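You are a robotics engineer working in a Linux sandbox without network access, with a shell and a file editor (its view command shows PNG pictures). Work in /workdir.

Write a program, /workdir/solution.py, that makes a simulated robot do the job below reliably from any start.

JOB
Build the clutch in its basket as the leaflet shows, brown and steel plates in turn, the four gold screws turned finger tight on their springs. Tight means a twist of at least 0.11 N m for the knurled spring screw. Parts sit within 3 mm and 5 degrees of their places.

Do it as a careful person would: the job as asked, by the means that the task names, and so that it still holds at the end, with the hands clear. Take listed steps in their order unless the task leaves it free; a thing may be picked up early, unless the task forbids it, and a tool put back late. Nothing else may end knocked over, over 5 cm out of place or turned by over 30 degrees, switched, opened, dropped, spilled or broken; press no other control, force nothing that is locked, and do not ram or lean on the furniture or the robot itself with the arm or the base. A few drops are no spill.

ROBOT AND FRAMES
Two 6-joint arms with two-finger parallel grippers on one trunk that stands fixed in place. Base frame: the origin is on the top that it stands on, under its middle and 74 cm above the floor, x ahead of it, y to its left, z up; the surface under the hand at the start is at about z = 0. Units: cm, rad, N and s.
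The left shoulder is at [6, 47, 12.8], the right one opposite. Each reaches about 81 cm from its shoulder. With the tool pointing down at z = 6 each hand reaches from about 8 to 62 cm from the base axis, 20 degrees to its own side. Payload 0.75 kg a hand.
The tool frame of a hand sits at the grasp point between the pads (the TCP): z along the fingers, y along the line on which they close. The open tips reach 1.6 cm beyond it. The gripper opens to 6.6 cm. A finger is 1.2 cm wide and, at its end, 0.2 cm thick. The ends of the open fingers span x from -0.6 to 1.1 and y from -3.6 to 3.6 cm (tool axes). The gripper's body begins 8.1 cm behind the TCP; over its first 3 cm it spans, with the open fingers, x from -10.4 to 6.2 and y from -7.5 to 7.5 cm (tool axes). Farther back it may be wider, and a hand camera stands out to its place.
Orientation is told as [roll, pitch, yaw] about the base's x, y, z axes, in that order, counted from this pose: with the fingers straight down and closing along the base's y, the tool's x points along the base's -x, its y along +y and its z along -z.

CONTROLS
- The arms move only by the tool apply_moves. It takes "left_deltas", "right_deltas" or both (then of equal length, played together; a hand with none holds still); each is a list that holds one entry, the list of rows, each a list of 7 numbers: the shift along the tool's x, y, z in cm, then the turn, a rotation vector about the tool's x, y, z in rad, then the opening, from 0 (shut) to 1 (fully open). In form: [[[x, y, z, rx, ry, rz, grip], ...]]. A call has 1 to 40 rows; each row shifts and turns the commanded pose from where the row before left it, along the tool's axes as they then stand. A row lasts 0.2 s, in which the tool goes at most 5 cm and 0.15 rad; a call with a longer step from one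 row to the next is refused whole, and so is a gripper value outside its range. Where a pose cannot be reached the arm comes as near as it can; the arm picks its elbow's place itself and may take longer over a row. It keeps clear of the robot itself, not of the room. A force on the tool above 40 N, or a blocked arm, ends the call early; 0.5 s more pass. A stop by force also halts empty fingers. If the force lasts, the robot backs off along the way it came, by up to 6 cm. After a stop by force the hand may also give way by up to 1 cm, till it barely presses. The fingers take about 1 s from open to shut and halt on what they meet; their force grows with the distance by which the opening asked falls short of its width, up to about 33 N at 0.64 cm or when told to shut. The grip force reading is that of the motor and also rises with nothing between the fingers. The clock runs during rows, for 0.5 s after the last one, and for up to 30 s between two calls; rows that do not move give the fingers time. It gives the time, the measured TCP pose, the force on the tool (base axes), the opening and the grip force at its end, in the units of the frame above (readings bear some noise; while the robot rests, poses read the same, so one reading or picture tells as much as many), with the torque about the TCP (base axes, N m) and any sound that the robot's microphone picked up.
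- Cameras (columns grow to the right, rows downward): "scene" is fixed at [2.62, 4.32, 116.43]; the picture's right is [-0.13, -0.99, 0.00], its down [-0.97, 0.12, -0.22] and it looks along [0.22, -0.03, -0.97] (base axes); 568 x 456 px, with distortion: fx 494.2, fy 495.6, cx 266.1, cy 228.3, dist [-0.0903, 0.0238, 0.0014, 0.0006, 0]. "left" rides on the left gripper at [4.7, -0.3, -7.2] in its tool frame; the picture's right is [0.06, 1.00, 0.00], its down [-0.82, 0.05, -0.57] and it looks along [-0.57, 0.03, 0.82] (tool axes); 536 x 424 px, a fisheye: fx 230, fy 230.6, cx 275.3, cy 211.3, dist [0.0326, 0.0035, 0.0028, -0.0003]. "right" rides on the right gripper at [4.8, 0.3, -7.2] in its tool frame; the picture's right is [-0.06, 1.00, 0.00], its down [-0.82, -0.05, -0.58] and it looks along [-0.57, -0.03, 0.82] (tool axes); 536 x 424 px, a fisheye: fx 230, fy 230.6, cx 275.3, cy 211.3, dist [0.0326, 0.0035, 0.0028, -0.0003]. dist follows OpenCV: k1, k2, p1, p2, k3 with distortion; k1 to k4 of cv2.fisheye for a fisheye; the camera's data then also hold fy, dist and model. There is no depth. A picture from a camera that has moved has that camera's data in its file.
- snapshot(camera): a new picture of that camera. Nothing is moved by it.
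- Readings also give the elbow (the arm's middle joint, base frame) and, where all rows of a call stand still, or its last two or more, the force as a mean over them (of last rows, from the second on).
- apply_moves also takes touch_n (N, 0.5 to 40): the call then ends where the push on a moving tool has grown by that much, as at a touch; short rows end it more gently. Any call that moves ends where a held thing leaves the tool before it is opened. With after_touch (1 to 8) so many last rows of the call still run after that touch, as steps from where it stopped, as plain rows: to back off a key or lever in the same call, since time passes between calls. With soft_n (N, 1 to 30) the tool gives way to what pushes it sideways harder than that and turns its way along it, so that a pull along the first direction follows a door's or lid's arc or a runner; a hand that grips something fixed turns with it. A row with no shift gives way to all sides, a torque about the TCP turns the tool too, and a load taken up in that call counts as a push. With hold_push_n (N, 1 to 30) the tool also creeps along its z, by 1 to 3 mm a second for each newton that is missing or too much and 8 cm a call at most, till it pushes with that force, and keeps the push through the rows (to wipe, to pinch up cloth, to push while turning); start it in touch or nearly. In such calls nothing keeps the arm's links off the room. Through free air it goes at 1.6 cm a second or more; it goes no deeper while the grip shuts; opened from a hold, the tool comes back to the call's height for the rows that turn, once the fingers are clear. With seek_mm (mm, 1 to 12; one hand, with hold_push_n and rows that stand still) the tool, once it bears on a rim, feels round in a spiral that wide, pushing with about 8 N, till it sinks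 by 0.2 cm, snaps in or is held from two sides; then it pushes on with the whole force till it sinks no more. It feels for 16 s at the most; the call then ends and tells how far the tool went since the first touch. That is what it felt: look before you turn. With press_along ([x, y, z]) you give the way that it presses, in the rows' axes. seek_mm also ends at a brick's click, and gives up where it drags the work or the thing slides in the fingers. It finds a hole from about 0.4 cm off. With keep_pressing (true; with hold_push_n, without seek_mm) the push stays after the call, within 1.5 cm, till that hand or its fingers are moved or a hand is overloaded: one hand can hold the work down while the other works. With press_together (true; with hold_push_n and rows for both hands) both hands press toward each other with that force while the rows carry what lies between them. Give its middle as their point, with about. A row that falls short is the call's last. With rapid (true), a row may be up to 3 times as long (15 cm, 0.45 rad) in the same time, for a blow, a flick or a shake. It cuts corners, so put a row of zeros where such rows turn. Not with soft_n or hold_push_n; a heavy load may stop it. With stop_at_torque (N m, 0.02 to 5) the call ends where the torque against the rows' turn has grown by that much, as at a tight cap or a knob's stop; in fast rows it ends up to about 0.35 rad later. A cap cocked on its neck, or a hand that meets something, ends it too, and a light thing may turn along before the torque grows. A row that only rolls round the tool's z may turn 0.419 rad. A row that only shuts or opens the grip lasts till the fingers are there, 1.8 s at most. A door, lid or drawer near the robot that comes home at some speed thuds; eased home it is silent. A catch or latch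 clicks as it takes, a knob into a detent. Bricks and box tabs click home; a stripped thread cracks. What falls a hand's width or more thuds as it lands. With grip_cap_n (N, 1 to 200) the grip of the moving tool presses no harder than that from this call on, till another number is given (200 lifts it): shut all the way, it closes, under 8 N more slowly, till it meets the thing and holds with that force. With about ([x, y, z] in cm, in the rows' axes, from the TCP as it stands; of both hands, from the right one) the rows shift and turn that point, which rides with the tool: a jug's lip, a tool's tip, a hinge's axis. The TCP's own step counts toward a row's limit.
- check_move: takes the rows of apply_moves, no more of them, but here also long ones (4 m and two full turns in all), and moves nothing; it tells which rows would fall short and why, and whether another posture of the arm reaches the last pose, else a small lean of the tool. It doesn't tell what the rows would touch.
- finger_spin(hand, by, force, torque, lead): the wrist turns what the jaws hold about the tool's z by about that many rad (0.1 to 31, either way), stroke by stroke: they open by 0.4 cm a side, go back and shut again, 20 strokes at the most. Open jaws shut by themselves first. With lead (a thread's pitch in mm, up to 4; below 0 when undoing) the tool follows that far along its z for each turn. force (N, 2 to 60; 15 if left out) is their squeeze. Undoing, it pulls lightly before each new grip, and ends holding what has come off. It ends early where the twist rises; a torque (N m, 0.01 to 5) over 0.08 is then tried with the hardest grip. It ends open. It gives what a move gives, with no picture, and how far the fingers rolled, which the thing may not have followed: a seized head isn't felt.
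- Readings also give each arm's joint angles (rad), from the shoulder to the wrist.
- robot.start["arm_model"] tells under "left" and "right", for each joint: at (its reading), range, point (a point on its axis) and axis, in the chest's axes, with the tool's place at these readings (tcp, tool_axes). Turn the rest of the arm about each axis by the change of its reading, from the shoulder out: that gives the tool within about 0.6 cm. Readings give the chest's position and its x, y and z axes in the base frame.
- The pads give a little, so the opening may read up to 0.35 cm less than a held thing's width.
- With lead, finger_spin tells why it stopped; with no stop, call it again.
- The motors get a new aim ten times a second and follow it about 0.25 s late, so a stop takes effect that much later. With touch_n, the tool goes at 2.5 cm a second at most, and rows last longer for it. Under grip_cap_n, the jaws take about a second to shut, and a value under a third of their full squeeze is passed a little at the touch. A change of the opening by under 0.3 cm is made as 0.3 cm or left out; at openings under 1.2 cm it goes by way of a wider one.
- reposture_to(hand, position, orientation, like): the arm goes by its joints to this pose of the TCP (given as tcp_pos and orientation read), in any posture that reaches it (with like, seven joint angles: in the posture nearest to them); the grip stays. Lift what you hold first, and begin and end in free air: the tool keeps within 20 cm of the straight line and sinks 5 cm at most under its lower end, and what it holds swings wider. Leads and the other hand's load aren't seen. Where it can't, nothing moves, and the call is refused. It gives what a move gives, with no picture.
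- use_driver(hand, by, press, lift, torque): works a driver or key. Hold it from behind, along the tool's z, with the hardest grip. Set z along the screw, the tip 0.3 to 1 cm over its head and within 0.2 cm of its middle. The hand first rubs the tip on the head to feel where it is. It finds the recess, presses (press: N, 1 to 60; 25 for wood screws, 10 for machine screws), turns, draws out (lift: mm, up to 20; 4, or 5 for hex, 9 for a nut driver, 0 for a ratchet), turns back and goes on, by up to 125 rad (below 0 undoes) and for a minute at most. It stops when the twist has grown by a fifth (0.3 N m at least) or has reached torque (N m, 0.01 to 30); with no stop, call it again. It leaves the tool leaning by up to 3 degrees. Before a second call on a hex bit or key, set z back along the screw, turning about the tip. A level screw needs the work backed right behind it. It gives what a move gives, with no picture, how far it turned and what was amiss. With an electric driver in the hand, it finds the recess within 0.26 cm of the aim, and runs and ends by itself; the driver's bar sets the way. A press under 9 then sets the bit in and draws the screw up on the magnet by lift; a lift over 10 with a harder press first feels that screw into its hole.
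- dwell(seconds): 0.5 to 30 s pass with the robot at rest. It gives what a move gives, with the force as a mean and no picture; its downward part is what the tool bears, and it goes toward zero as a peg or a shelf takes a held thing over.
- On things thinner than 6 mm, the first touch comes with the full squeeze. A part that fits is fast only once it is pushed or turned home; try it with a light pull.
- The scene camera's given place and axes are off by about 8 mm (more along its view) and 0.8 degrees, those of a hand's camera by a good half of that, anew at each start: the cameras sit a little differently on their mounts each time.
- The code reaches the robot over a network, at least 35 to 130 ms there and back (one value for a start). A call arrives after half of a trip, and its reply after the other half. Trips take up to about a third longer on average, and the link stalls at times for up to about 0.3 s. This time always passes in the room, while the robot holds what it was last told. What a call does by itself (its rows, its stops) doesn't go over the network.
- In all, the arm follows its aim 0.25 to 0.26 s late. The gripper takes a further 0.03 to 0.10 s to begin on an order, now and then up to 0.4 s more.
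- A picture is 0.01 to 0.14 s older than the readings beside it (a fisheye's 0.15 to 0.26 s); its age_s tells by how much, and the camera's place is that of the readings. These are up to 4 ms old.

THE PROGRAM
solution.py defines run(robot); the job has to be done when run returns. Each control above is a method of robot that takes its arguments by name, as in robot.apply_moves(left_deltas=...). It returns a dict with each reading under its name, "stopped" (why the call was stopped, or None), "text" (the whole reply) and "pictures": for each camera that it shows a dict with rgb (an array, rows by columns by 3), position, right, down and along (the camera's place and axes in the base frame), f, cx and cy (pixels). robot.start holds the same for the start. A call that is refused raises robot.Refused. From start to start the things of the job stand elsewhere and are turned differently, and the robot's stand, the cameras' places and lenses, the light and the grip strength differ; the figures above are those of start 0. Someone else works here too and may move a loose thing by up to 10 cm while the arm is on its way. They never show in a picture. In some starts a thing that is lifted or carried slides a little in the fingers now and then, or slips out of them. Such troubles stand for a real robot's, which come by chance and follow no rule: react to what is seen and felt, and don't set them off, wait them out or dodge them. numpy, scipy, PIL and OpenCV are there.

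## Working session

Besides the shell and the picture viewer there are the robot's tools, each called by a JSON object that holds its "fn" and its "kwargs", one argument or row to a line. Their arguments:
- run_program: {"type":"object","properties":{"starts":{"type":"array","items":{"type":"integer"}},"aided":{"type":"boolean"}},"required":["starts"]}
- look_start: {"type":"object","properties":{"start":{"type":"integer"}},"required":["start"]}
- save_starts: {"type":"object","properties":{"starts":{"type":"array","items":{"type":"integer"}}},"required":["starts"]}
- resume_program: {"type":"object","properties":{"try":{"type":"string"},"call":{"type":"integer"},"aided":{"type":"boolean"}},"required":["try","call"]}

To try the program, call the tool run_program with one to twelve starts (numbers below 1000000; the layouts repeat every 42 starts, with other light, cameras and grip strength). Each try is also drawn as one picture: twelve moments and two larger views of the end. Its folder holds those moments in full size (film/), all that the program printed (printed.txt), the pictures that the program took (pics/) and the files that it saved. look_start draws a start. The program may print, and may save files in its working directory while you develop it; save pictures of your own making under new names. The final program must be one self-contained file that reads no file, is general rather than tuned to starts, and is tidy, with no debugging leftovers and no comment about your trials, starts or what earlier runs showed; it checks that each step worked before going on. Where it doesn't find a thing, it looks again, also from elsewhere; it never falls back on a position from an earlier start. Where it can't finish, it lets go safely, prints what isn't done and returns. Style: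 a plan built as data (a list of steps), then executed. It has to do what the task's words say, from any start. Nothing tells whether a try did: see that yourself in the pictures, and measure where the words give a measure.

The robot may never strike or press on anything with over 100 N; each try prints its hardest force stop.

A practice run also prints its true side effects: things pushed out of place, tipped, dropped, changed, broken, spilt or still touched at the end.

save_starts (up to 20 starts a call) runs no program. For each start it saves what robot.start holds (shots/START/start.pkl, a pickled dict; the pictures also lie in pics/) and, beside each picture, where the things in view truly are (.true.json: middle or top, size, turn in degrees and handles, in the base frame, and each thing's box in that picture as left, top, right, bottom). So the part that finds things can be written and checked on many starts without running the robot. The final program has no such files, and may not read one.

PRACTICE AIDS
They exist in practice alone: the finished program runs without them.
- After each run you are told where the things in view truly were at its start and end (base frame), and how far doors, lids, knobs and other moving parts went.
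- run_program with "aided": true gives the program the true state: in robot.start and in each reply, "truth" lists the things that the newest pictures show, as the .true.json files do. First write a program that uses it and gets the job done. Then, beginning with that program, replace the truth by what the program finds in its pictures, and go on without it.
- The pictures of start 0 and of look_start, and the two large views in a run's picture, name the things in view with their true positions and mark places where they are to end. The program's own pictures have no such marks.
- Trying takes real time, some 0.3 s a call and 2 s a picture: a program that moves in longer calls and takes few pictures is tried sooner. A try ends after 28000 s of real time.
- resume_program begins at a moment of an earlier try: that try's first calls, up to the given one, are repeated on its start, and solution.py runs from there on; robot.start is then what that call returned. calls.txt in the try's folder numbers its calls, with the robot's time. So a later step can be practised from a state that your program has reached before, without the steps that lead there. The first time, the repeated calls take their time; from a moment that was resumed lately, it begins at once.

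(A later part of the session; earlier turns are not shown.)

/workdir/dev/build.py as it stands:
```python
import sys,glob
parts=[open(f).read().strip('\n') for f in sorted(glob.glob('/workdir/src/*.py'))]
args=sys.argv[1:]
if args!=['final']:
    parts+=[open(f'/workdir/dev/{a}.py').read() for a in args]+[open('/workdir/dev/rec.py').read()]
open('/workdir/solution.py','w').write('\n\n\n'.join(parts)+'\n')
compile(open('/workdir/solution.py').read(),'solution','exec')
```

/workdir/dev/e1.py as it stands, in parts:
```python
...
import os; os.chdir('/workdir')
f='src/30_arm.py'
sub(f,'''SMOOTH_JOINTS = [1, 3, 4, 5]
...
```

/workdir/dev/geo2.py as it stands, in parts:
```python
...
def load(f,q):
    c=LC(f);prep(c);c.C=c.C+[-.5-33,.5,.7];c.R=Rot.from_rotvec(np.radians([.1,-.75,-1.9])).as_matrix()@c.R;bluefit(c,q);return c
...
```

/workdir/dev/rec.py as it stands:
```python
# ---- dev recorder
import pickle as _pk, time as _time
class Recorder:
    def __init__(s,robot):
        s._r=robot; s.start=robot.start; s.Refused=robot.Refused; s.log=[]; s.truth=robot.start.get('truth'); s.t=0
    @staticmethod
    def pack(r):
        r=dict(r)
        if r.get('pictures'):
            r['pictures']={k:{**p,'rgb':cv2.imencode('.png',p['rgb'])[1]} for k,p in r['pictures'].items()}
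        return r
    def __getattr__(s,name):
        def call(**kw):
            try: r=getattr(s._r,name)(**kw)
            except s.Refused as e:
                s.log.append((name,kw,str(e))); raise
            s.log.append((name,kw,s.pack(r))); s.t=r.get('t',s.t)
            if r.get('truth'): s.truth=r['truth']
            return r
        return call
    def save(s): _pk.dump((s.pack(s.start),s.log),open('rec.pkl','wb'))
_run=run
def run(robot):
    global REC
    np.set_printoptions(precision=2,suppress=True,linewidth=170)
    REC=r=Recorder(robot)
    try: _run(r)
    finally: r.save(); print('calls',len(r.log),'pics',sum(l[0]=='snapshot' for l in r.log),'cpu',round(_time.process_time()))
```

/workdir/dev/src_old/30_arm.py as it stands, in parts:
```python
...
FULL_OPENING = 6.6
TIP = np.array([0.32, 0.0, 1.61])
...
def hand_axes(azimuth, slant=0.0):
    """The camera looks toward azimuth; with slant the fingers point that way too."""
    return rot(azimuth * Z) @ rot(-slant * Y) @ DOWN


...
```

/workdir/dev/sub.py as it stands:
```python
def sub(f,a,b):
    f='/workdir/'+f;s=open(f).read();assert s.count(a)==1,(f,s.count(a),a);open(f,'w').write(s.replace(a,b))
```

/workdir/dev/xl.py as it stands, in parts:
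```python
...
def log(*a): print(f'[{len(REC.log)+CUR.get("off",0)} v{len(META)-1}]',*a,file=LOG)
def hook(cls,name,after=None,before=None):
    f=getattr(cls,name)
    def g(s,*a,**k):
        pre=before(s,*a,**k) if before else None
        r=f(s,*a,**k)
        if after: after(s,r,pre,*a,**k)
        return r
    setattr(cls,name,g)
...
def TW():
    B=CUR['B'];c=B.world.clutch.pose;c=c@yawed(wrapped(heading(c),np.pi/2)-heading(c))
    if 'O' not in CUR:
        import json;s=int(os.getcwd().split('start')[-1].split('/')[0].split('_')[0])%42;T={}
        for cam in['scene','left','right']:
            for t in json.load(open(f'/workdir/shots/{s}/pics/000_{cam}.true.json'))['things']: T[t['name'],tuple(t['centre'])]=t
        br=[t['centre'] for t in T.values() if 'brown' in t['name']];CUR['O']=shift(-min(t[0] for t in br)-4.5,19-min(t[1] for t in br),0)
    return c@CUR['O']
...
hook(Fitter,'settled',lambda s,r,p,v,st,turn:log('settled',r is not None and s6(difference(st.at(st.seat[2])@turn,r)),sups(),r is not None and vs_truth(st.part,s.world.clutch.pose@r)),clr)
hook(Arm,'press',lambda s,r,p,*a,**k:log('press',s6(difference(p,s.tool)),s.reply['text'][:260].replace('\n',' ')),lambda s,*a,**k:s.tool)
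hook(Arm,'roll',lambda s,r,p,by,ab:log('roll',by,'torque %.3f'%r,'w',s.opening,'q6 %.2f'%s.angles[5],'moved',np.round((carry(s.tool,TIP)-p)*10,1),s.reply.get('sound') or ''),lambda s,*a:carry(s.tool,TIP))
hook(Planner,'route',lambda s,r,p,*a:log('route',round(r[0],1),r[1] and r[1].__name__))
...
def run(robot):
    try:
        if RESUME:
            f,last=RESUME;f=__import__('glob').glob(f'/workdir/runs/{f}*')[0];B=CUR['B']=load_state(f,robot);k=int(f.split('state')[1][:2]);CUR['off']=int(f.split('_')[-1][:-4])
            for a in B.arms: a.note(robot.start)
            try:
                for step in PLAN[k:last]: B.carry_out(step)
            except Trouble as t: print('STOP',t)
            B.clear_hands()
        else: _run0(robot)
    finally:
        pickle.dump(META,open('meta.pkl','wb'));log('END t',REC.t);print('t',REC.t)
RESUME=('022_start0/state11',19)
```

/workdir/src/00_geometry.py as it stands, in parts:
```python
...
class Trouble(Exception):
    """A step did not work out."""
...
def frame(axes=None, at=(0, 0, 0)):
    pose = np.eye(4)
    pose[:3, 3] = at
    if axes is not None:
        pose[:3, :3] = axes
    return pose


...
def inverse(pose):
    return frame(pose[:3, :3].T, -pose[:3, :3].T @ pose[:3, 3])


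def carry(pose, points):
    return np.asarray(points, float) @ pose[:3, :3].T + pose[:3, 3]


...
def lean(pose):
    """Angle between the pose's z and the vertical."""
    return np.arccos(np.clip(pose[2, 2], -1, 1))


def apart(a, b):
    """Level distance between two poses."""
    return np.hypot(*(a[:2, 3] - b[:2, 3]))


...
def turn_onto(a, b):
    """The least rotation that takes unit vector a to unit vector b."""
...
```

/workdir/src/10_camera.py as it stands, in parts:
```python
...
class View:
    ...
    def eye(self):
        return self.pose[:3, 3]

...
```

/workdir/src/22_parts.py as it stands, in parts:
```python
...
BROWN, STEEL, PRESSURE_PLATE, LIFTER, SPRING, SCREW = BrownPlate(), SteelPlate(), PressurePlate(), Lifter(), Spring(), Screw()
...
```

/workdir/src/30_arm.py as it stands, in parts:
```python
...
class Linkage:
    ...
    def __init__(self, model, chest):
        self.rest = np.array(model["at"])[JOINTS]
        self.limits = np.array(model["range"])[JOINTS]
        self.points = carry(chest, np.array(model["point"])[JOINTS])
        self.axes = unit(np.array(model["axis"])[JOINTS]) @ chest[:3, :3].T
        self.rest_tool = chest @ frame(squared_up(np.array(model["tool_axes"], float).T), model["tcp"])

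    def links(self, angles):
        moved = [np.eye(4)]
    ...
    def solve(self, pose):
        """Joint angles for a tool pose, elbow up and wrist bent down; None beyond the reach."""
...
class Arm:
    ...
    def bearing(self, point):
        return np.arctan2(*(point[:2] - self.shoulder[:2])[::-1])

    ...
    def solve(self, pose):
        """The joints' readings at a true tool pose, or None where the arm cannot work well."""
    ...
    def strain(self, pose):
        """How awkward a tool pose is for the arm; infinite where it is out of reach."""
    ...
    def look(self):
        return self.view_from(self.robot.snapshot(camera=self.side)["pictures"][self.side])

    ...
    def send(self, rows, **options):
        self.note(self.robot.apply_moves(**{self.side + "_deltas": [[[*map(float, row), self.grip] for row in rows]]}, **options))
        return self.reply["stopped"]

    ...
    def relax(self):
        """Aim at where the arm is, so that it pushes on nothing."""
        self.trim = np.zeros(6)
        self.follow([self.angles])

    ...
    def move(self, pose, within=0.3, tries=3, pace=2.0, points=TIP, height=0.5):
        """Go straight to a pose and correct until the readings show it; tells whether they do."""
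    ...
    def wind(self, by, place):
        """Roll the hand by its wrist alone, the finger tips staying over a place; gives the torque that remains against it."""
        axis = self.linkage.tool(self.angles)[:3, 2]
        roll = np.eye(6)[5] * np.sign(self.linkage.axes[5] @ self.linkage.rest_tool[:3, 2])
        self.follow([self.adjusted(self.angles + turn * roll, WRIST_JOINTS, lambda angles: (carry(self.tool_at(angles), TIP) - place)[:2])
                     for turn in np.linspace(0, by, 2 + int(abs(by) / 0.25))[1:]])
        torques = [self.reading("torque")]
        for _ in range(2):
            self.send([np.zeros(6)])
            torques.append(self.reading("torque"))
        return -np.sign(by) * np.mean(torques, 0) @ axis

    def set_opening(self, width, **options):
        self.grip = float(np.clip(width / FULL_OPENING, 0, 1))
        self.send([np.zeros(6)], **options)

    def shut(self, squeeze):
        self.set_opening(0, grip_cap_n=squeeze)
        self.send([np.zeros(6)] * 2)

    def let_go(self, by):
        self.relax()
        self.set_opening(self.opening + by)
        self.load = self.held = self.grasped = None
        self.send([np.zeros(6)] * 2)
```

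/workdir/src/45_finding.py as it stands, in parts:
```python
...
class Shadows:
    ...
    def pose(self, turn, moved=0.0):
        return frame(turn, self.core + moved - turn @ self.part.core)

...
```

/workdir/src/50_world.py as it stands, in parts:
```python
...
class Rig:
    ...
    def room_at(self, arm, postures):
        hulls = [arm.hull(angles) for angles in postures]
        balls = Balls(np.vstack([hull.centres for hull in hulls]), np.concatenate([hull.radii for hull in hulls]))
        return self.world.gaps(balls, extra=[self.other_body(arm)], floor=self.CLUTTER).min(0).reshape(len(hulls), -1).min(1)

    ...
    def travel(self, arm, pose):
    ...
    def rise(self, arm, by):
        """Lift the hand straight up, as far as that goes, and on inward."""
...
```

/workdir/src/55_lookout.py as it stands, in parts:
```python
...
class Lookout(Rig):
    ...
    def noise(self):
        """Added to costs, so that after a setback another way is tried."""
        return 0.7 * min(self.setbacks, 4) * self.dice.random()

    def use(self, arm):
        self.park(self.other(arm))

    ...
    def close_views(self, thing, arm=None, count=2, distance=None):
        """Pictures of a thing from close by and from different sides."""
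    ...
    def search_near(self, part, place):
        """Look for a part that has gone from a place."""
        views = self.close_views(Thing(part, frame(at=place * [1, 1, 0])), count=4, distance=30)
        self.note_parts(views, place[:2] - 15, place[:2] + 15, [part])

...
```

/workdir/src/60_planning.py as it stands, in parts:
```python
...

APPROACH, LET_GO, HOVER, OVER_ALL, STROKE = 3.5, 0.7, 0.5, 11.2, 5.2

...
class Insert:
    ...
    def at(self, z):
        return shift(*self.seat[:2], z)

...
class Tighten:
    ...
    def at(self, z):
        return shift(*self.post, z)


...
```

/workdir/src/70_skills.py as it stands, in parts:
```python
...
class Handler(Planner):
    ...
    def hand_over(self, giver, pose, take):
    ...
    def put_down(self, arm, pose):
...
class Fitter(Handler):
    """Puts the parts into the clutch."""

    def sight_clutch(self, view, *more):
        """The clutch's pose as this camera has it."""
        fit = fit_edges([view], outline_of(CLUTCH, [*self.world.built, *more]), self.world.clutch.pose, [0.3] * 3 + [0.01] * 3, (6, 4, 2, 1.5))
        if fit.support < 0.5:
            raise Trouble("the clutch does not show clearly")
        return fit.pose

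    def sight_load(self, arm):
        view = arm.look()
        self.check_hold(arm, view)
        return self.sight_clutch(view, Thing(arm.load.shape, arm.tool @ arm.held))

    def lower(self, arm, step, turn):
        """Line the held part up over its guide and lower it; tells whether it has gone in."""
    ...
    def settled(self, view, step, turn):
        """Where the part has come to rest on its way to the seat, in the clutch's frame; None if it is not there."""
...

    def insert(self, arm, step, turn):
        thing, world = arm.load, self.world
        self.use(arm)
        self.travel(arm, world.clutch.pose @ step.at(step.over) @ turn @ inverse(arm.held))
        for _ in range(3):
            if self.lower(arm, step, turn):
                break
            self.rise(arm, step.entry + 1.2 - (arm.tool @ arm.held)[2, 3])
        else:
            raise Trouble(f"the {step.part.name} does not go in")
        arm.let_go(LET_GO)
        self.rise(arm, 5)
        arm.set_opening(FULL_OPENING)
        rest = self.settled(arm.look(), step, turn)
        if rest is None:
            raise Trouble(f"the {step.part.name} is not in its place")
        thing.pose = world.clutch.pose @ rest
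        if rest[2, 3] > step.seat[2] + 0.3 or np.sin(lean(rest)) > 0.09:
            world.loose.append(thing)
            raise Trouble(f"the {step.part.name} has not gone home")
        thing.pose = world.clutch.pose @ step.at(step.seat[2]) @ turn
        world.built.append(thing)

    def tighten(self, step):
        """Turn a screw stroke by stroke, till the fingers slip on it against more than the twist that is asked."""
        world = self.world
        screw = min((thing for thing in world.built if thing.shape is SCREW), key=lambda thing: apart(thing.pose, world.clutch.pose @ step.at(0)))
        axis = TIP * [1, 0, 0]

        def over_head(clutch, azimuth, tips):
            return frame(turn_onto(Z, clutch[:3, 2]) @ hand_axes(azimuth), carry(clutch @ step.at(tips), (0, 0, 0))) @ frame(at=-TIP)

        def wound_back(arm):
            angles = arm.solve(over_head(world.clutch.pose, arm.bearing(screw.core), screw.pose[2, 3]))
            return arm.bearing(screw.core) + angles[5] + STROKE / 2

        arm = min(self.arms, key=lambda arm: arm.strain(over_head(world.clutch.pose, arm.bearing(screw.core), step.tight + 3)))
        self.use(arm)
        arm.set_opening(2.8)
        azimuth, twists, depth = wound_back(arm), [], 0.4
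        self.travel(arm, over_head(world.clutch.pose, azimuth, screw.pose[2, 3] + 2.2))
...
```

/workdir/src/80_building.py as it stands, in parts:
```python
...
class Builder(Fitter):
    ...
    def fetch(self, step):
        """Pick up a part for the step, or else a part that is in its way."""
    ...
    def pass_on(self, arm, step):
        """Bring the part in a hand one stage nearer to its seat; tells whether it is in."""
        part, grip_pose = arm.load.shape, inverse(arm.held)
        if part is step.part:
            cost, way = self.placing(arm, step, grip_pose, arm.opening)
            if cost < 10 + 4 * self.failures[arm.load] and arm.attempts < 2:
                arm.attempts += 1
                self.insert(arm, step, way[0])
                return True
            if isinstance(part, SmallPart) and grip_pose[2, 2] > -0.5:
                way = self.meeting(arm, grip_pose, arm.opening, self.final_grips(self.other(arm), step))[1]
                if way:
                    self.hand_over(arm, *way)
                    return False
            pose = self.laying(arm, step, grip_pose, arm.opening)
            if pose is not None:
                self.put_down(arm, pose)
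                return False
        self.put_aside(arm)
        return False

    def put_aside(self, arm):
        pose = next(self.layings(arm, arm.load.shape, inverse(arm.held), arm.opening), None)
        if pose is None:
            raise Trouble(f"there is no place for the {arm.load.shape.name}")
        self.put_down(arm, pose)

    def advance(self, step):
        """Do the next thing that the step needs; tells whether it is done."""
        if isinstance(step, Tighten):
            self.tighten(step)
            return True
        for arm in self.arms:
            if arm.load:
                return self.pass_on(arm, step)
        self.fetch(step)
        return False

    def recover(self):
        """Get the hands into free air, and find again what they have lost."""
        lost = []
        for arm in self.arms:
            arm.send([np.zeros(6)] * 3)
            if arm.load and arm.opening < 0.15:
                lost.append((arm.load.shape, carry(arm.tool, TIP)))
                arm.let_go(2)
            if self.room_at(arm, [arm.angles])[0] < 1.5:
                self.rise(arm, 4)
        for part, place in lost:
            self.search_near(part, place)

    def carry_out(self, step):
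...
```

```bash
cd /workdir/dev; cat > e2.py <<'E'
from sub import sub
import os; os.chdir('/workdir')
f='src/70_skills.py'
s=open(f).read()
a=s.index('    def insert(self')
s=s[:a]+'''    def insert(self, arm, step, turn):
        self.use(arm)
        self.travel(arm, self.world.clutch.pose @ step.at(step.over) @ turn @ inverse(arm.held))
        for _ in range(3):
            if self.lower(arm, step, turn):
                break
            arm.relax()
            self.rise(arm, step.entry + 1.2 - (arm.tool @ arm.held)[2, 3])
        else:
            raise Trouble(f"the {step.part.name} does not go in")
        self.unchecked = arm, arm.load, turn
        arm.let_go(LET_GO)
        self.rise(arm, 5)

    def confirm(self, step):
        """See that the part which was let go has come to rest in its seat."""
        (arm, thing, turn), world = self.unchecked, self.world
        thing.pose = seat = world.clutch.pose @ step.at(step.seat[2]) @ turn

        def is_home(rest):
            return rest is not None and rest[2, 3] < step.seat[2] + 0.3 and np.sin(lean(rest)) < 0.09

        arm.set_opening(FULL_OPENING)
        rests = [self.settled(arm.look(), step, turn)]
        if not is_home(rests[0]):
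            rests += [self.settled(view, step, turn) for view in self.close_views(thing, arm)]
        self.unchecked = None
        if sum(map(is_home, rests)) > len(rests) / 2:
            return world.built.append(thing)
        seen = [rest for rest in rests if rest is not None]
        if not seen:
            self.lost.append((step.part, carry(seat, step.part.core)))
            raise Trouble(f"the {step.part.name} is not in its place")
        thing.pose = world.clutch.pose @ seen[-1]
        world.loose.append(thing)
        raise Trouble(f"the {step.part.name} has not gone home")

    def stroke(self, arm, by, friction=0.0, enough=np.inf):
        """Roll the hand piece by piece, till it has twice felt enough twist; gives the twist after each piece."""
        place, twists = carry(arm.tool, TIP), []
        while len(twists) * PIECE < abs(by) - 0.01 and not (len(twists) > 1 and min(twists[-2:]) > enough):
            twists.append(arm.wind(PIECE * np.sign(by), place) - friction)
        return np.array(twists)

    def tighten(self, step):
        """Turn a screw stroke by stroke. The fingers slip on its head at a little more than the twist that is asked;
        where they are too weak for that, they take the flange as well."""
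        world = self.world
        screw = min((thing for thing in world.built if thing.shape is SCREW), key=lambda thing: apart(thing.pose, world.clutch.pose @ step.at(0)))

        def over_head(clutch, azimuth, tips):
            axes = turn_onto(Z, clutch[:3, 2]) @ hand_axes(azimuth)
            return frame(axes, carry(clutch @ step.at(screw.pose[2, 3]), tips * Z)) @ frame(at=-TIP)

        arm = min(self.arms, key=lambda arm: arm.strain(over_head(world.clutch.pose, arm.bearing(screw.core), 2.6)) + self.noise())
        azimuth = arm.bearing(screw.core)
        azimuth += arm.linkage.roll_sense * arm.solve(over_head(world.clutch.pose, azimuth, 0))[5] + STROKE / 2
        self.use(arm)
        arm.set_opening(AROUND_HEAD)
        self.travel(arm, over_head(world.clutch.pose, azimuth, 2.6))
        friction = np.mean([self.stroke(arm, STROKE), self.stroke(arm, -STROKE)])
        clutch = self.sight_clutch(arm.look())
        arm.move(over_head(clutch, azimuth, 1.9), 0.1, 4, 0.7)
        slips = 0
        for _ in range(14):
            arm.move(over_head(clutch, azimuth, 0.35 if slips < 2 else -0.2), 0.1, 5, 0.7)
            arm.shut(SCREW.squeeze)
            gripped = 1.2 < arm.opening < 2.0
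            twists = self.stroke(arm, STROKE, friction, step.twist) if gripped else []
            arm.let_go(AROUND_HEAD - arm.opening)
            if not gripped:
                raise Trouble("the fingers missed the screw's head")
            screw.pose[2, 3] = max(step.tight, screw.pose[2, 3] - THREAD * PIECE * len(twists) / (2 * np.pi))
            if twists[-2:].min() > step.twist:
                return self.rise(arm, 4)
            slips += twists[-3:].mean() > step.twist / 2
            self.stroke(arm, -PIECE * len(twists))
        raise Trouble("the screw does not get tight")
'''
s=s.replace('''    """Puts the parts into the clutch."""
''','''    """Puts the parts into the clutch."""

    def __init__(self, robot, parts):
        super().__init__(robot, parts)
        self.unchecked, self.lost = None, []
''')
open(f,'w').write(s)
sub('src/60_planning.py','APPROACH, LET_GO, HOVER, OVER_ALL, STROKE = 3.5, 0.7, 0.5, 11.2, 5.2','''APPROACH, LET_GO, HOVER, OVER_ALL = 3.5, 0.7, 0.5, 11.2
STROKE, PIECE, THREAD, AROUND_HEAD = 5.2, 0.65, 0.1, 3.0''')
f='src/30_arm.py'
sub(f,'''        roll = np.eye(6)[5] * np.sign(self.linkage.axes[5] @ self.linkage.rest_tool[:3, 2])
''','''        roll = self.linkage.roll_sense * np.eye(6)[5]
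''')
sub(f,'''model["tcp"])
''','''model["tcp"])
        self.roll_sense = np.sign(self.axes[5] @ self.rest_tool[:3, 2])
''')
f='src/80_building.py'
sub(f,'''        """Bring the part in a hand one stage nearer to its seat; tells whether it is in."""''','''        """Bring the part in a hand one stage nearer to its seat."""''')
sub(f,'''                self.insert(arm, step, way[0])
                return True
''','''                return self.insert(arm, step, way[0])
''')
sub(f,'''                    self.hand_over(arm, *way)
                    return False
''','''                    return self.hand_over(arm, *way)
''')
sub(f,'''                self.put_down(arm, pose)
                return False
        self.put_aside(arm)
        return False
''','''                return self.put_down(arm, pose)
        self.put_aside(arm)
''')
sub(f,'''        if isinstance(step, Tighten):
            self.tighten(step)
            return True
        for arm in self.arms:
            if arm.load:
                return self.pass_on(arm, step)
        self.fetch(step)
        return False
''','''        if isinstance(step, Tighten):
            self.tighten(step)
            return True
        if self.unchecked:
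            self.confirm(step)
            return True
        laden = [arm for arm in self.arms if arm.load]
        if laden:
            self.pass_on(laden[0], step)
        else:
            self.fetch(step)
        return False
''')
sub(f,'''        lost = []
        for arm in self.arms:
            arm.send([np.zeros(6)] * 3)
            if arm.load and arm.opening < 0.15:
                lost.append((arm.load.shape, carry(arm.tool, TIP)))
                arm.let_go(2)
            if self.room_at(arm, [arm.angles])[0] < 1.5:
                self.rise(arm, 4)
        for part, place in lost:
            self.search_near(part, place)
''','''        for arm in self.arms:
            arm.relax()
            if arm.load and arm.opening < 0.15:
                self.lost.append((arm.load.shape, carry(arm.tool, TIP)))
                arm.let_go(2)
            if self.room_at(arm, [arm.angles])[0] < 1.5:
                self.rise(arm, 4)
        while self.lost:
            self.search_near(*self.lost.pop())
''')
f='dev/xl.py'
s=open(f).read()
import re
s=re.sub(r"hook\(Arm,'roll'.*\n","""hook(Fitter,'stroke',lambda s,r,p,arm,by,*a:log('stroke',round(by,2),np.round(r,2),'w',arm.opening,'q6 %.2f'%arm.angles[5],'from',np.round((p-carry(CUR['c']@CUR['step'].at(0),[0,0,0]))*10,1),'moved',np.round((carry(arm.tool,TIP)-p)*10,1),arm.reply.get('sound') or ''),lambda s,arm,*a:carry(arm.tool,TIP))
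hook(Arm,'anchor',lambda s,r,p:log('anchor',s.side,s.anchored,'moved',np.round((carry(s.tool,TIP)-p)*10,1)),lambda s:carry(s.tool,TIP))
def _mv(s,r,p,pose,within=.3,tries=3,*a,**k):
    if tries>1: MOVES.append((within,tries,len(REC.log)-p,r))
MOVES=[]
hook(Arm,'move',_mv,lambda *a,**k:len(REC.log))
""",s)
s=s.replace("s.reply['text'][:260].replace('\\n',' ')),","REC.log[-2][2]['stopped'] and REC.log[-2][2]['stopped'][28:70]),")
s=s.replace("log('END t',REC.t);","log('END t',REC.t,'moves',len(MOVES),'calls/move %.2f'%np.mean([m[2] for m in MOVES]),'missed',sum(not m[3] for m in MOVES));")
s=re.sub(r"\nRESUME=.*","\nRESUME=None",s)
open(f,'w').write(s)
E
python e2.py; cd ..; python dev/build.py xbase xexp xl; grep -n "azimuth +=" -B3 -A3 src/70_skills.py
```

```text
193-
194-        arm = min(self.arms, key=lambda arm: arm.strain(over_head(world.clutch.pose, arm.bearing(screw.core), 2.6)) + self.noise())
195-        azimuth = arm.bearing(screw.core)
196:        azimuth += arm.linkage.roll_sense * arm.solve(over_head(world.clutch.pose, azimuth, 0))[5] + STROKE / 2
197-        self.use(arm)
198-        arm.set_opening(AROUND_HEAD)
199-        self.travel(arm, over_head(world.clutch.pose, azimuth, 2.6))
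```

```bash
cd /workdir/dev; python - <<'E'
from sub import sub
sub('src/70_skills.py','''            self.stroke(arm, -PIECE * len(twists))
''','''            arm.wind(-PIECE * len(twists), carry(arm.tool, TIP))
''')
E
cd ..; python dev/build.py xbase xexp xl
```

```text
(no output)
```

{"fn": "run_program", "kwargs": {
  "starts": [0,7,33],
  "aided": true
}}

```text
start 0: the program ran to its end; ended at 3019 s after 1924 calls; force stops 0; side effects: none; picture: runs/025_start0/film.png
truly, at the start (base frame, cm): brown friction plate middle [28.5, 19.0, 1.5], turned -90.0 degrees; steel clutch plate middle [28.5, -19.0, 1.4], turned -90.0 degrees; brown friction plate middle [28.5, 35.0, 1.5], turned -90.0 degrees; steel clutch plate middle [28.5, -35.0, 1.4], turned -90.0 degrees; brown friction plate middle [44.5, 19.0, 1.5], turned -90.0 degrees; clutch lifter middle [48.3, -44.7, 1.7], turned -32.0 degrees; pressure plate middle [49.6, 39.3, 1.3], turned -138.0 degrees; green clutch spring middle [38.8, -31.9, 1.2], turned 77.0 degrees; green clutch spring middle [49.1, -0.3, 1.2], turned -78.0 degrees; green clutch spring middle [19.7, 3.3, 1.2], turned -141.0 degrees; green clutch spring middle [37.9, -20.7, 1.2], turned 1.0 degrees; knurled spring screw middle [44.5, 6.7, 1.2], turned 86.0 degrees; knurled spring screw middle [19.4, -16.8, 1.2], turned 103.0 degrees; knurled spring screw middle [27.2, -42.6, 1.2], turned 59.0 degrees; knurled spring screw middle [27.2, -9.6, 1.2], turned 61.0 degrees; leaflet middle [63.9, -9.9, 13.3], turned -88.0 degrees
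truly, at the end (base frame, cm): brown friction plate middle [33.0, 0.0, 4.8], turned -46.0 degrees; brown friction plate middle [33.0, -0.1, 5.8], turned 180.0 degrees; brown friction plate middle [33.0, -0.1, 5.3], turned -180.0 degrees; clutch lifter middle [33.0, 0.0, 6.3], turned 11.0 degrees; pressure plate middle [33.0, 0.0, 7.2], turned 180.0 degrees; green clutch spring middle [34.9, -2.0, 8.0], turned 119.0 degrees; green clutch spring middle [31.1, 2.0, 8.1], turned -62.0 degrees; green clutch spring middle [34.9, 1.9, 8.0], turned 173.0 degrees; green clutch spring middle [31.1, -1.9, 8.0], turned 29.0 degrees; knurled spring screw middle [44.5, 6.7, 1.2], turned 86.0 degrees; knurled spring screw middle [19.4, -16.8, 1.2], turned 103.0 degrees; knurled spring screw middle [27.2, -42.6, 1.2], turned 59.0 degrees; knurled spring screw middle [34.9, 1.9, 9.4], turned 146.0 degrees
first brown plate: the left arm was stopped: stopped in row 15 (left hand): the held thing left the tool; the commanded pose is now the measured one
second steel plate: the right arm was stopped: stopped in row 9 (right hand): the held thing left the tool; the commanded pose is now the measured one
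spring 4: the spring is not where it was
tightening screw 1: the fingers missed the screw's head
tightening screw 1: the fingers missed the screw's head
tightening screw 1: the fingers missed the screw's head
tightening screw 1: the fingers missed the screw's head
tightening screw 1: the fingers missed the screw's head
tightening screw 1: the fingers missed the screw's head
tightening screw 1: the fingers missed the screw's head
tightening screw 1: the left arm fell short of its aim
tightening screw 1: the left arm was stopped: stopped in row 10 (left hand): the held thing left the tool; the commanded pose is now the measured one
Stopped: gave up on tightening screw 1. Not done: tightening screw 1, screw 2, tightening screw 2, screw 3, tightening screw 3, screw 4, tightening screw 4.
t 3018.9
calls 1924 pics 194 cpu 83

start 7: the program ran to its end; ended at 4903 s after 3196 calls; force stops 2, the hardest at 58 N; side effects: none; picture: runs/025_start7/film.png
truly, at the start (base frame, cm): brown friction plate middle [23.5, 24.0, 1.5], turned -90.0 degrees; steel clutch plate middle [23.1, -14.7, 1.4], turned -90.0 degrees; brown friction plate middle [23.5, 40.0, 1.5], turned -90.0 degrees; steel clutch plate middle [14.7, -31.7, 0.3], turned -86.0 degrees; brown friction plate middle [39.5, 24.0, 1.5], turned -90.0 degrees; clutch lifter middle [19.0, 9.7, 1.7], turned -174.0 degrees; pressure plate middle [49.5, 42.3, 1.3], turned 68.0 degrees; green clutch spring middle [37.0, -32.2, 1.2], turned 84.0 degrees; green clutch spring middle [43.6, -1.8, 1.2], turned 155.0 degrees; green clutch spring middle [35.0, -22.0, 1.2], turned -103.0 degrees; green clutch spring middle [11.4, -2.4, 1.2], turned 34.0 degrees; knurled spring screw middle [40.3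, -34.2, 1.4], turned 119.0 degrees; knurled spring screw middle [26.4, -38.0, 1.2], turned 4.0 degrees; knurled spring screw middle [37.3, 1.8, 1.3], turned 147.0 degrees; knurled spring screw middle [26.4, -15.2, 2.2], turned 94.0 degrees; leaflet middle [60.2, 7.5, 13.3], turned -91.0 degrees
truly, at the end (base frame, cm): brown friction plate middle [28.0, 4.9, 4.8], turned -180.0 degrees; brown friction plate middle [27.9, 4.9, 5.8], turned -180.0 degrees; brown friction plate middle [28.0, 4.9, 5.3], turned -135.0 degrees; clutch lifter middle [28.0, 5.0, 6.3], turned -146.0 degrees; pressure plate middle [28.0, 5.1, 7.2], turned 0.0 degrees; green clutch spring middle [29.9, 3.1, 8.0], turned 173.0 degrees; green clutch spring middle [29.9, 7.0, 8.0], turned 143.0 degrees; green clutch spring middle [26.1, 3.1, 8.0], turned -88.0 degrees; green clutch spring middle [26.0, 6.9, 8.0], turned 18.0 degrees; knurled spring screw middle [40.3, -34.2, 1.4], turned 119.0 degrees; knurled spring screw middle [26.4, -38.0, 1.2], turned 4.0 degrees; knurled spring screw middle [29.9, 6.9, 9.4], turned -145.0 degrees; knurled spring screw middle [10.5, 4.3, 1.0], turned 148.0 degrees
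second brown plate: the left arm was stopped: stopped in row 11 (left hand): the held thing left the tool; the commanded pose is now the measured one
tightening screw 1: the screw does not get tight
tightening screw 1: the left arm was stopped: stopped in row 10 (left hand): the held thing left the tool; the commanded pose is now the measured one
tightening screw 1: the left arm was stopped: stopped in row 23 (left hand): the force on the tool passed its limit at 54 N (the readings are from after the stop); the commanded pose is now the measured one
tightening screw 1: the left arm was stopped: stopped in row 3 (left hand): the held thing left the tool; the commanded pose is now the measured one
tightening screw 1: the left arm was stopped: stopped in row 3 (left hand): the held thing left the tool; the commanded pose is now the measured one
tightening screw 1: the left arm was stopped: stopped in row 22 (left hand): the force on the tool passed its limit at 58 N (the readings are from after the stop); the commanded pose is now the measured one
tightening screw 1: the left arm was stopped: stopped in row 3 (left hand): the held thing left the tool; the commanded pose is now the measured one
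tightening screw 1: the screw does not get tight
tightening screw 1: the left arm was stopped: stopped in row 5 (left hand): the held thing left the tool; the commanded pose is now the measured one
Stopped: gave up on tightening screw 1. Not done: tightening screw 1, screw 2, tightening screw 2, screw 3, tightening screw 3, screw 4, tightening screw 4.
t 4902.5
calls 3196 pics 192 cpu 90

start 33: the program ran to its end; ended at 3907 s after 2562 calls; force stops 1, the hardest at 40 N; side effects: none; picture: runs/025_start33/film.png
truly, at the start (base frame, cm): brown friction plate middle [28.5, 14.0, 1.5], turned -90.0 degrees; steel clutch plate middle [28.6, -22.6, 1.4], turned -106.0 degrees; brown friction plate middle [28.5, 30.0, 1.5], turned -90.0 degrees; steel clutch plate middle [25.0, -40.0, 1.3], turned -90.0 degrees; brown friction plate middle [44.5, 14.0, 1.5], turned -90.0 degrees; clutch lifter middle [37.0, -42.9, 1.7], turned 79.0 degrees; pressure plate middle [49.2, 38.0, 1.3], turned -130.0 degrees; green clutch spring middle [49.2, -16.7, 1.2], turned -15.0 degrees; green clutch spring middle [44.9, -10.2, 1.2], turned -118.0 degrees; green clutch spring middle [15.6, -37.2, 1.2], turned -84.0 degrees; green clutch spring middle [39.5, -20.7, 1.2], turned 25.0 degrees; knurled spring screw middle [57.1, -36.8, 1.2], turned -25.0 degrees; knurled spring screw middle [40.7, -8.4, 2.1], turned 94.0 degrees; knurled spring screw middle [53.7, -27.0, 1.2], turned -38.0 degrees; knurled spring screw middle [54.9, -42.1, 1.2], turned 76.0 degrees; leaflet middle [64.2, 0.7, 13.3], turned -86.0 degrees
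truly, at the end (base frame, cm): brown friction plate middle [33.0, -5.0, 4.8], turned -90.0 degrees; brown friction plate middle [33.0, -5.0, 5.8], turned 90.0 degrees; brown friction plate middle [33.0, -5.0, 5.3], turned -90.0 degrees; clutch lifter middle [33.0, -5.0, 6.3], turned 125.0 degrees; pressure plate middle [33.0, -5.0, 7.2], turned 179.0 degrees; green clutch spring middle [31.1, -6.8, 8.0], turned 9.0 degrees; green clutch spring middle [34.9, -3.0, 8.0], turned -107.0 degrees; green clutch spring middle [34.9, -6.9, 8.0], turned -10.0 degrees; green clutch spring middle [31.1, -3.0, 8.0], turned 74.0 degrees; knurled spring screw middle [31.1, -6.9, 9.4], turned -79.0 degrees; knurled spring screw middle [34.9, -3.1, 9.4], turned -96.0 degrees; knurled spring screw middle [31.1, -3.1, 9.4], turned -15.0 degrees; knurled spring screw middle [34.9, -6.9, 9.4], turned 161.0 degrees
third brown plate: the left arm was stopped: stopped in row 5 (left hand): the held thing left the tool; the commanded pose is now the measured one
tightening screw 2: the right arm was stopped: stopped in row 8 (right hand): the force on the tool passed its limit at 40 N (the readings are from after the stop); the commanded pose is now the measured one
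tightening screw 2: the right arm was stopped: stopped in row 8 (right hand): the held thing left the tool; the commanded pose is now the measured one
t 3906.7
calls 2562 pics 226 cpu 85
```

```bash
cd /workdir; ls runs | tail -4; grep -n "=====" runs/025_start33/log.txt | cut -c1-100 | tail -12; awk '/===== tightening screw 1/,0' runs/025_start33/log.txt | grep -E "stroke|=====|TROUBLE|END|anchor|press" | cut -c1-200
```

```text
024_start7
025_start0
025_start33
025_start7
164:[394 v118] ===== spring 1 t 693.2 cpu 47
185:[443 v128] ===== spring 2 t 762.0 cpu 49
208:[490 v139] ===== spring 3 t 827.5 cpu 51
227:[523 v148] ===== spring 4 t 877.6 cpu 53
246:[558 v157] ===== screw 1 t 938.7 cpu 54
281:[646 v174] ===== tightening screw 1 t 1086.6 cpu 60
294:[1006 v175] ===== screw 2 t 1604.3 cpu 63
329:[1097 v192] ===== tightening screw 2 t 1764.7 cpu 68
352:[1626 v195] ===== screw 3 t 2520.7 cpu 71
383:[1697 v210] ===== tightening screw 3 t 2648.6 cpu 76
397:[2079 v211] ===== screw 4 t 3190.8 cpu 78
428:[2151 v226] ===== tightening screw 4 t 3320.8 cpu 83
[646 v174] ===== tightening screw 1 t 1086.6 cpu 60
[673 v174] stroke 5.2 [0.07 0.1  0.1  0.08 0.1  0.1  0.08 0.09] w 2.97 q6 2.61 from [ -4.5   0.4 124.1] moved [ -0.6  -0.6 -11. ] 
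[697 v174] stroke -5.2 [0.09 0.09 0.09 0.08 0.11 0.09 0.1  0.12] w 2.97 q6 -2.59 from [ -5.   -0.1 113.1] moved [ 0.7 -0.3 -3.7] 
[728 v175] stroke 5.2 [ 0.03 -0.    0.    0.02  0.03 -0.03  0.01 -0.01] w 1.44 q6 2.60 from [  0.2  -0.1 102.6] moved [ 0.3  0.7 -0.8] 
[764 v175] stroke 5.2 [ 0.01  0.01  0.04 -0.01  0.02  0.04  0.01 -0.01] w 1.44 q6 2.61 from [  0.9   0.8 101.5] moved [-0.4  0.6 -0.4] 
[799 v175] stroke 5.2 [ 0.01  0.    0.05  0.01 -0.   -0.02  0.01  0.02] w 1.44 q6 2.60 from [ 0.4  0.8 99.9] moved [ 0.1  0.2 -0.8] 
[834 v175] stroke 5.2 [ 0.06  0.02  0.03 -0.   -0.01 -0.02  0.    0.01] w 1.44 q6 2.59 from [-0.9 -0.2 99.1] moved [ 1.7 -0.4 -0.7] 
[869 v175] stroke 5.2 [ 0.02 -0.01  0.02  0.02  0.    0.    0.03  0.03] w 1.44 q6 2.59 from [ 0.7  0.6 98.6] moved [ 0.1  0.2 -1. ] 
[905 v175] stroke 5.2 [ 0.03  0.03  0.01  0.01  0.01  0.01 -0.02 -0.01] w 1.44 q6 2.60 from [-0.3 -0.1 99.1] moved [ 0.9  0.2 -0.9] 
[942 v175] stroke 5.2 [ 0.04  0.04  0.04  0.03  0.01 -0.02  0.02  0.02] w 1.44 q6 2.59 from [-0.3  0.1 95.6] moved [0.9 0.  0.3] 
[977 v175] stroke 5.2 [0.11 0.12 0.16 0.07 0.14 0.05 0.06 0.15] w 1.74 q6 2.58 from [ 0.5  0.4 94.2] moved [-0.   1.2 -0.7] 
[1002 v175] stroke 5.2 [0.06 0.05 0.16 0.13] w 1.44 q6 -0.01 from [-0.2 -0.  97.5] moved [-1.3 -1.1 -1. ] 
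[1006 v175] ===== screw 2 t 1604.3 cpu 63
[1090 v190] anchor left True moved [ 0.1 -0.   0.1]
[1090 v190] press (-1.0 -0.2 2.2 mm|-0.1 -2.3 1.2) None
[1097 v192] ===== tightening screw 2 t 1764.7 cpu 68
[1124 v192] stroke 5.2 [0.12 0.1  0.09 0.09 0.11 0.09 0.1  0.11] w 2.97 q6 2.60 from [ -4.1  -0.4 125.9] moved [ -2.4  -2.1 -18.3] 
[1148 v192] stroke -5.2 [0.1  0.09 0.1  0.06 0.09 0.1  0.06 0.07] w 2.97 q6 -2.61 from [ -6.5  -2.6 107.6] moved [ -1.9  -1.2 -17.1] 
[1184 v193] stroke 5.2 [ 0.06  0.13  0.09  0.04 -0.06 -0.05 -0.03  0.  ] w 1.74 q6 2.59 from [-4.  -2.3 98.3] moved [ 4.4 -0.7 -1.1] 
[1222 v193] stroke 5.2 [ 0.07  0.02  0.06 -0.05 -0.03 -0.03 -0.01 -0.01] w 1.74 q6 2.59 from [-1.5 -0.8 97.8] moved [ 2.   0.4 -1.4] 
[1260 v193] stroke 5.2 [ 0.07  0.06  0.03  0.02 -0.03 -0.03 -0.05 -0.03] w 1.74 q6 2.59 from [-3.3 -1.7 96.2] moved [ 3.6 -0.8 -0.6] 
[1297 v193] stroke 5.2 [-0.02  0.03 -0.01 -0.03  0.03 -0.01  0.01 -0.01] w 1.44 q6 2.57 from [-0.8 -0.3 99.5] moved [ 1.   0.2 -0.8] 
[1335 v193] stroke 5.2 [ 0.05  0.06  0.03 -0.01  0.03 -0.01  0.    0.03] w 1.74 q6 2.57 from [-1.6 -0.7 95.4] moved [ 1.9 -0.3 -1.2] 
[1373 v193] stroke 5.2 [ 0.07  0.08  0.08  0.02 -0.02 -0.05 -0.02  0.02] w 1.74 q6 2.57 from [-3.  -1.7 94.2] moved [ 3.6 -0.9 -0.8] 
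[1408 v193] stroke 5.2 [ 0.01  0.04  0.03  0.01 -0.01  0.01  0.02  0.  ] w 1.74 q6 2.57 from [-0.1 -0.1 95.6] moved [ 0.6  0.3 -0.6] 
[1438 v193] TROUBLE the right arm was stopped: stopped in row 8 (right hand): the force on the tool passed its limit at 40 N (the readings are from after the stop); the commanded pose is now the measu
[1439 v193] anchor right True moved [-0.2  0.   0.1]
[1468 v193] stroke 5.2 [0.09 0.08 0.11 0.09 0.09 0.09 0.09 0.1 ] w 3.0 q6 2.59 from [ -0.4   1.2 120.3] moved [0.1 0.5 1.8] 
[1492 v193] stroke -5.2 [ 0.1   0.08  0.08  0.1   0.1   0.1   0.1  -0.03] w 3.0 q6 -2.61 from [ -0.3   1.7 122.1] moved [-0.2 -1.6  0.8] 
[1519 v194] TROUBLE the right arm was stopped: stopped in row 8 (right hand): the held thing left the tool; the commanded pose is now the measured one in ['g', 'stroke', 'wind', 'follow', 'play'] 0.77
[1520 v194] anchor right True moved [-0.2 -0.3  0.3]
[1549 v194] stroke 5.2 [0.08 0.09 0.11 0.08 0.1  0.1  0.11 0.1 ] w 3.0 q6 2.60 from [ -0.2   0.2 116.4] moved [-0.2 -0.8  2.9] 
[1573 v194] stroke -5.2 [0.1  0.1  0.07 0.09 0.09 0.09 0.09 0.09] w 3.0 q6 -2.59 from [ -0.3  -0.7 119.3] moved [0.5 0.4 4.1] 
[1606 v195] stroke 5.2 [ 0.08  0.03  0.05  0.13  0.09  0.1  -0.02  0.12] w 1.44 q6 2.59 from [-0.3 -0.4 96.8] moved [ 0.8 -2.   0.9] 
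[1622 v195] stroke 5.2 [0.18 0.17] w 1.71 q6 -1.29 from [ 1.1  0.3 94.2] moved [ 3.7 -6.   0.3] 
[1626 v195] ===== screw 3 t 2520.7 cpu 71
[1690 v208] anchor left True moved [0.1 0.1 0. ]
[1690 v208] press (-1.0 -0.2 2.2 mm|-0.6 0.7 1.6) None
[1697 v210] ===== tightening screw 3 t 2648.6 cpu 76
[1724 v210] stroke 5.2 [0.11 0.08 0.09 0.08 0.09 0.1  0.09 0.04] w 2.97 q6 2.59 from [  0.7   0.5 124.3] moved [-0.2  0.5  0.8] 
[1748 v210] stroke -5.2 [0.1  0.09 0.09 0.11 0.1  0.11 0.08 0.11] w 2.97 q6 -2.60 from [  0.5   1.  125.1] moved [ 0.3 -0.  -0.7] 
[1779 v211] stroke 5.2 [ 0.03 -0.03  0.    0.    0.02  0.01  0.01  0.01] w 1.44 q6 2.60 from [  0.3  -0.1 101.8] moved [ 0.1  0.4 -0.7] 
[1812 v211] stroke 5.2 [ 0.05  0.01  0.    0.02 -0.02 -0.    0.01  0.01] w 1.44 q6 2.58 from [  0.5   0.2 100.8] moved [ 0.2  0.3 -0.5] 
[1850 v211] stroke 5.2 [ 0.03 -0.01 -0.01 -0.03  0.03 -0.03  0.03  0.05] w 1.44 q6 2.58 from [  1.2   0.5 100.9] moved [-0.8  0.8 -0.6] 
[1886 v211] stroke 5.2 [0.03 0.01 0.01 0.02 0.01 0.02 0.05 0.01] w 1.44 q6 2.59 from [  1.4   0.5 102. ] moved [-0.8  0.8 -1. ] 
[1922 v211] stroke 5.2 [-0.    0.01  0.    0.02  0.   -0.01  0.01  0.  ] w 1.44 q6 2.60 from [-0.4 -0.2 98.7] moved [ 0.8 -0.  -0.8] 
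[1956 v211] stroke 5.2 [ 0.04  0.01 -0.   -0.03 -0.    0.01  0.03  0.04] w 1.44 q6 2.62 from [ 0.8  0.4 97.6] moved [-0.3  0.8 -0.8] 
[1991 v211] stroke 5.2 [ 0.04 -0.    0.01  0.04  0.02 -0.01  0.04  0.05] w 1.44 q6 2.60 from [ 0.9  0.4 97.7] moved [-0.5  0.7 -1. ] 
[2024 v211] stroke 5.2 [0.1  0.04 0.03 0.07 0.14 0.09 0.04 0.09] w 1.44 q6 2.59 from [ 0.5  0.3 96.2] moved [ 0.3 -1.8 -0.1] 
[2059 v211] stroke 5.2 [ 0.16  0.07 -0.02  0.09  0.11  0.15  0.09  0.04] w 1.44 q6 2.61 from [ 1.9  0.9 96.9] moved [-1.4  0.9 -0.6] 
[2075 v211] stroke 5.2 [0.14 0.16] w 1.74 q6 -1.31 from [-0.1 -0.2 89.3] moved [ 0.3 -0.3 -0.5] 
[2079 v211] ===== screw 4 t 3190.8 cpu 78
[2144 v224] anchor left True moved [0.1 0.1 0. ]
[2144 v224] press (-0.2 0.1 1.0 mm|-0.6 -1.4 -1.7) None
[2151 v226] ===== tightening screw 4 t 3320.8 cpu 83
[2178 v226] stroke 5.2 [0.1  0.08 0.1  0.1  0.11 0.12 0.08 0.12] w 2.97 q6 2.60 from [ -2.    1.5 124. ] moved [-0.5 -0.5 -2.3] 
[2202 v226] stroke -5.2 [0.08 0.1  0.09 0.09 0.07 0.09 0.08 0.09] w 2.97 q6 -2.59 from [ -2.6   1.  121.7] moved [ 0.  -1.2 -5.6] 
[2237 v227] stroke 5.2 [-0.   -0.    0.01  0.02  0.    0.02  0.01 -0.  ] w 1.74 q6 2.60 from [ 0.5  0.1 99.9] moved [-0.2  0.7 -0.3] 
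[2272 v227] stroke 5.2 [ 0.    0.01  0.01  0.01 -0.01 -0.04  0.04  0.03] w 1.47 q6 2.61 from [ 0.7 -0.1 99.9] moved [0.1 0.6 1. ] 
[2307 v227] stroke 5.2 [ 0.02 -0.01 -0.02 -0.01 -0.01  0.03  0.   -0.04] w 1.44 q6 2.60 from [  0.6   0.1 100.2] moved [ 0.   0.6 -0.3] 
[2345 v227] stroke 5.2 [ 0.03  0.02  0.03  0.   -0.02  0.02  0.03  0.01] w 1.44 q6 2.60 from [-0.7 -0.4 99.5] moved [ 1.2 -0.1 -0.5] 
[2380 v227] stroke 5.2 [ 0.05  0.02  0.01 -0.    0.01 -0.02  0.01  0.02] w 1.44 q6 2.59 from [-0.8 -0.7 97.3] moved [1.2 0.2 1. ] 
[2417 v227] stroke 5.2 [ 0.02  0.02 -0.04  0.   -0.    0.03  0.03  0.02] w 1.44 q6 2.61 from [ 1.   0.4 97.9] moved [-0.4  0.4 -0.9] 
[2453 v227] stroke 5.2 [ 0.02  0.03 -0.02 -0.    0.   -0.02  0.03  0.05] w 1.44 q6 2.59 from [ 0.1 -0.1 97.5] moved [ 0.5  0.1 -0.7] 
[2487 v227] stroke 5.2 [0.08 0.   0.08 0.11 0.1  0.03 0.08 0.15] w 1.44 q6 2.60 from [ 0.1  0.  98.8] moved [ 0.3 -1.4 -0.8] 
[2525 v227] stroke 5.2 [0.12 0.07 0.06 0.11 0.09 0.08 0.01 0.14] w 1.44 q6 2.61 from [-0.4 -0.5 96.1] moved [ 0.8 -0.9 -0. ] 
[2557 v227] stroke 5.2 [0.11 0.15 0.11 0.12 0.05 0.14 0.14] w 1.77 q6 1.95 from [ 0.9 -0.  92.3] moved [-2.7  3.2 -0.2] 
[2562 v227] END t 3906.7 moves 166 calls/move 2.84 missed 39
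```

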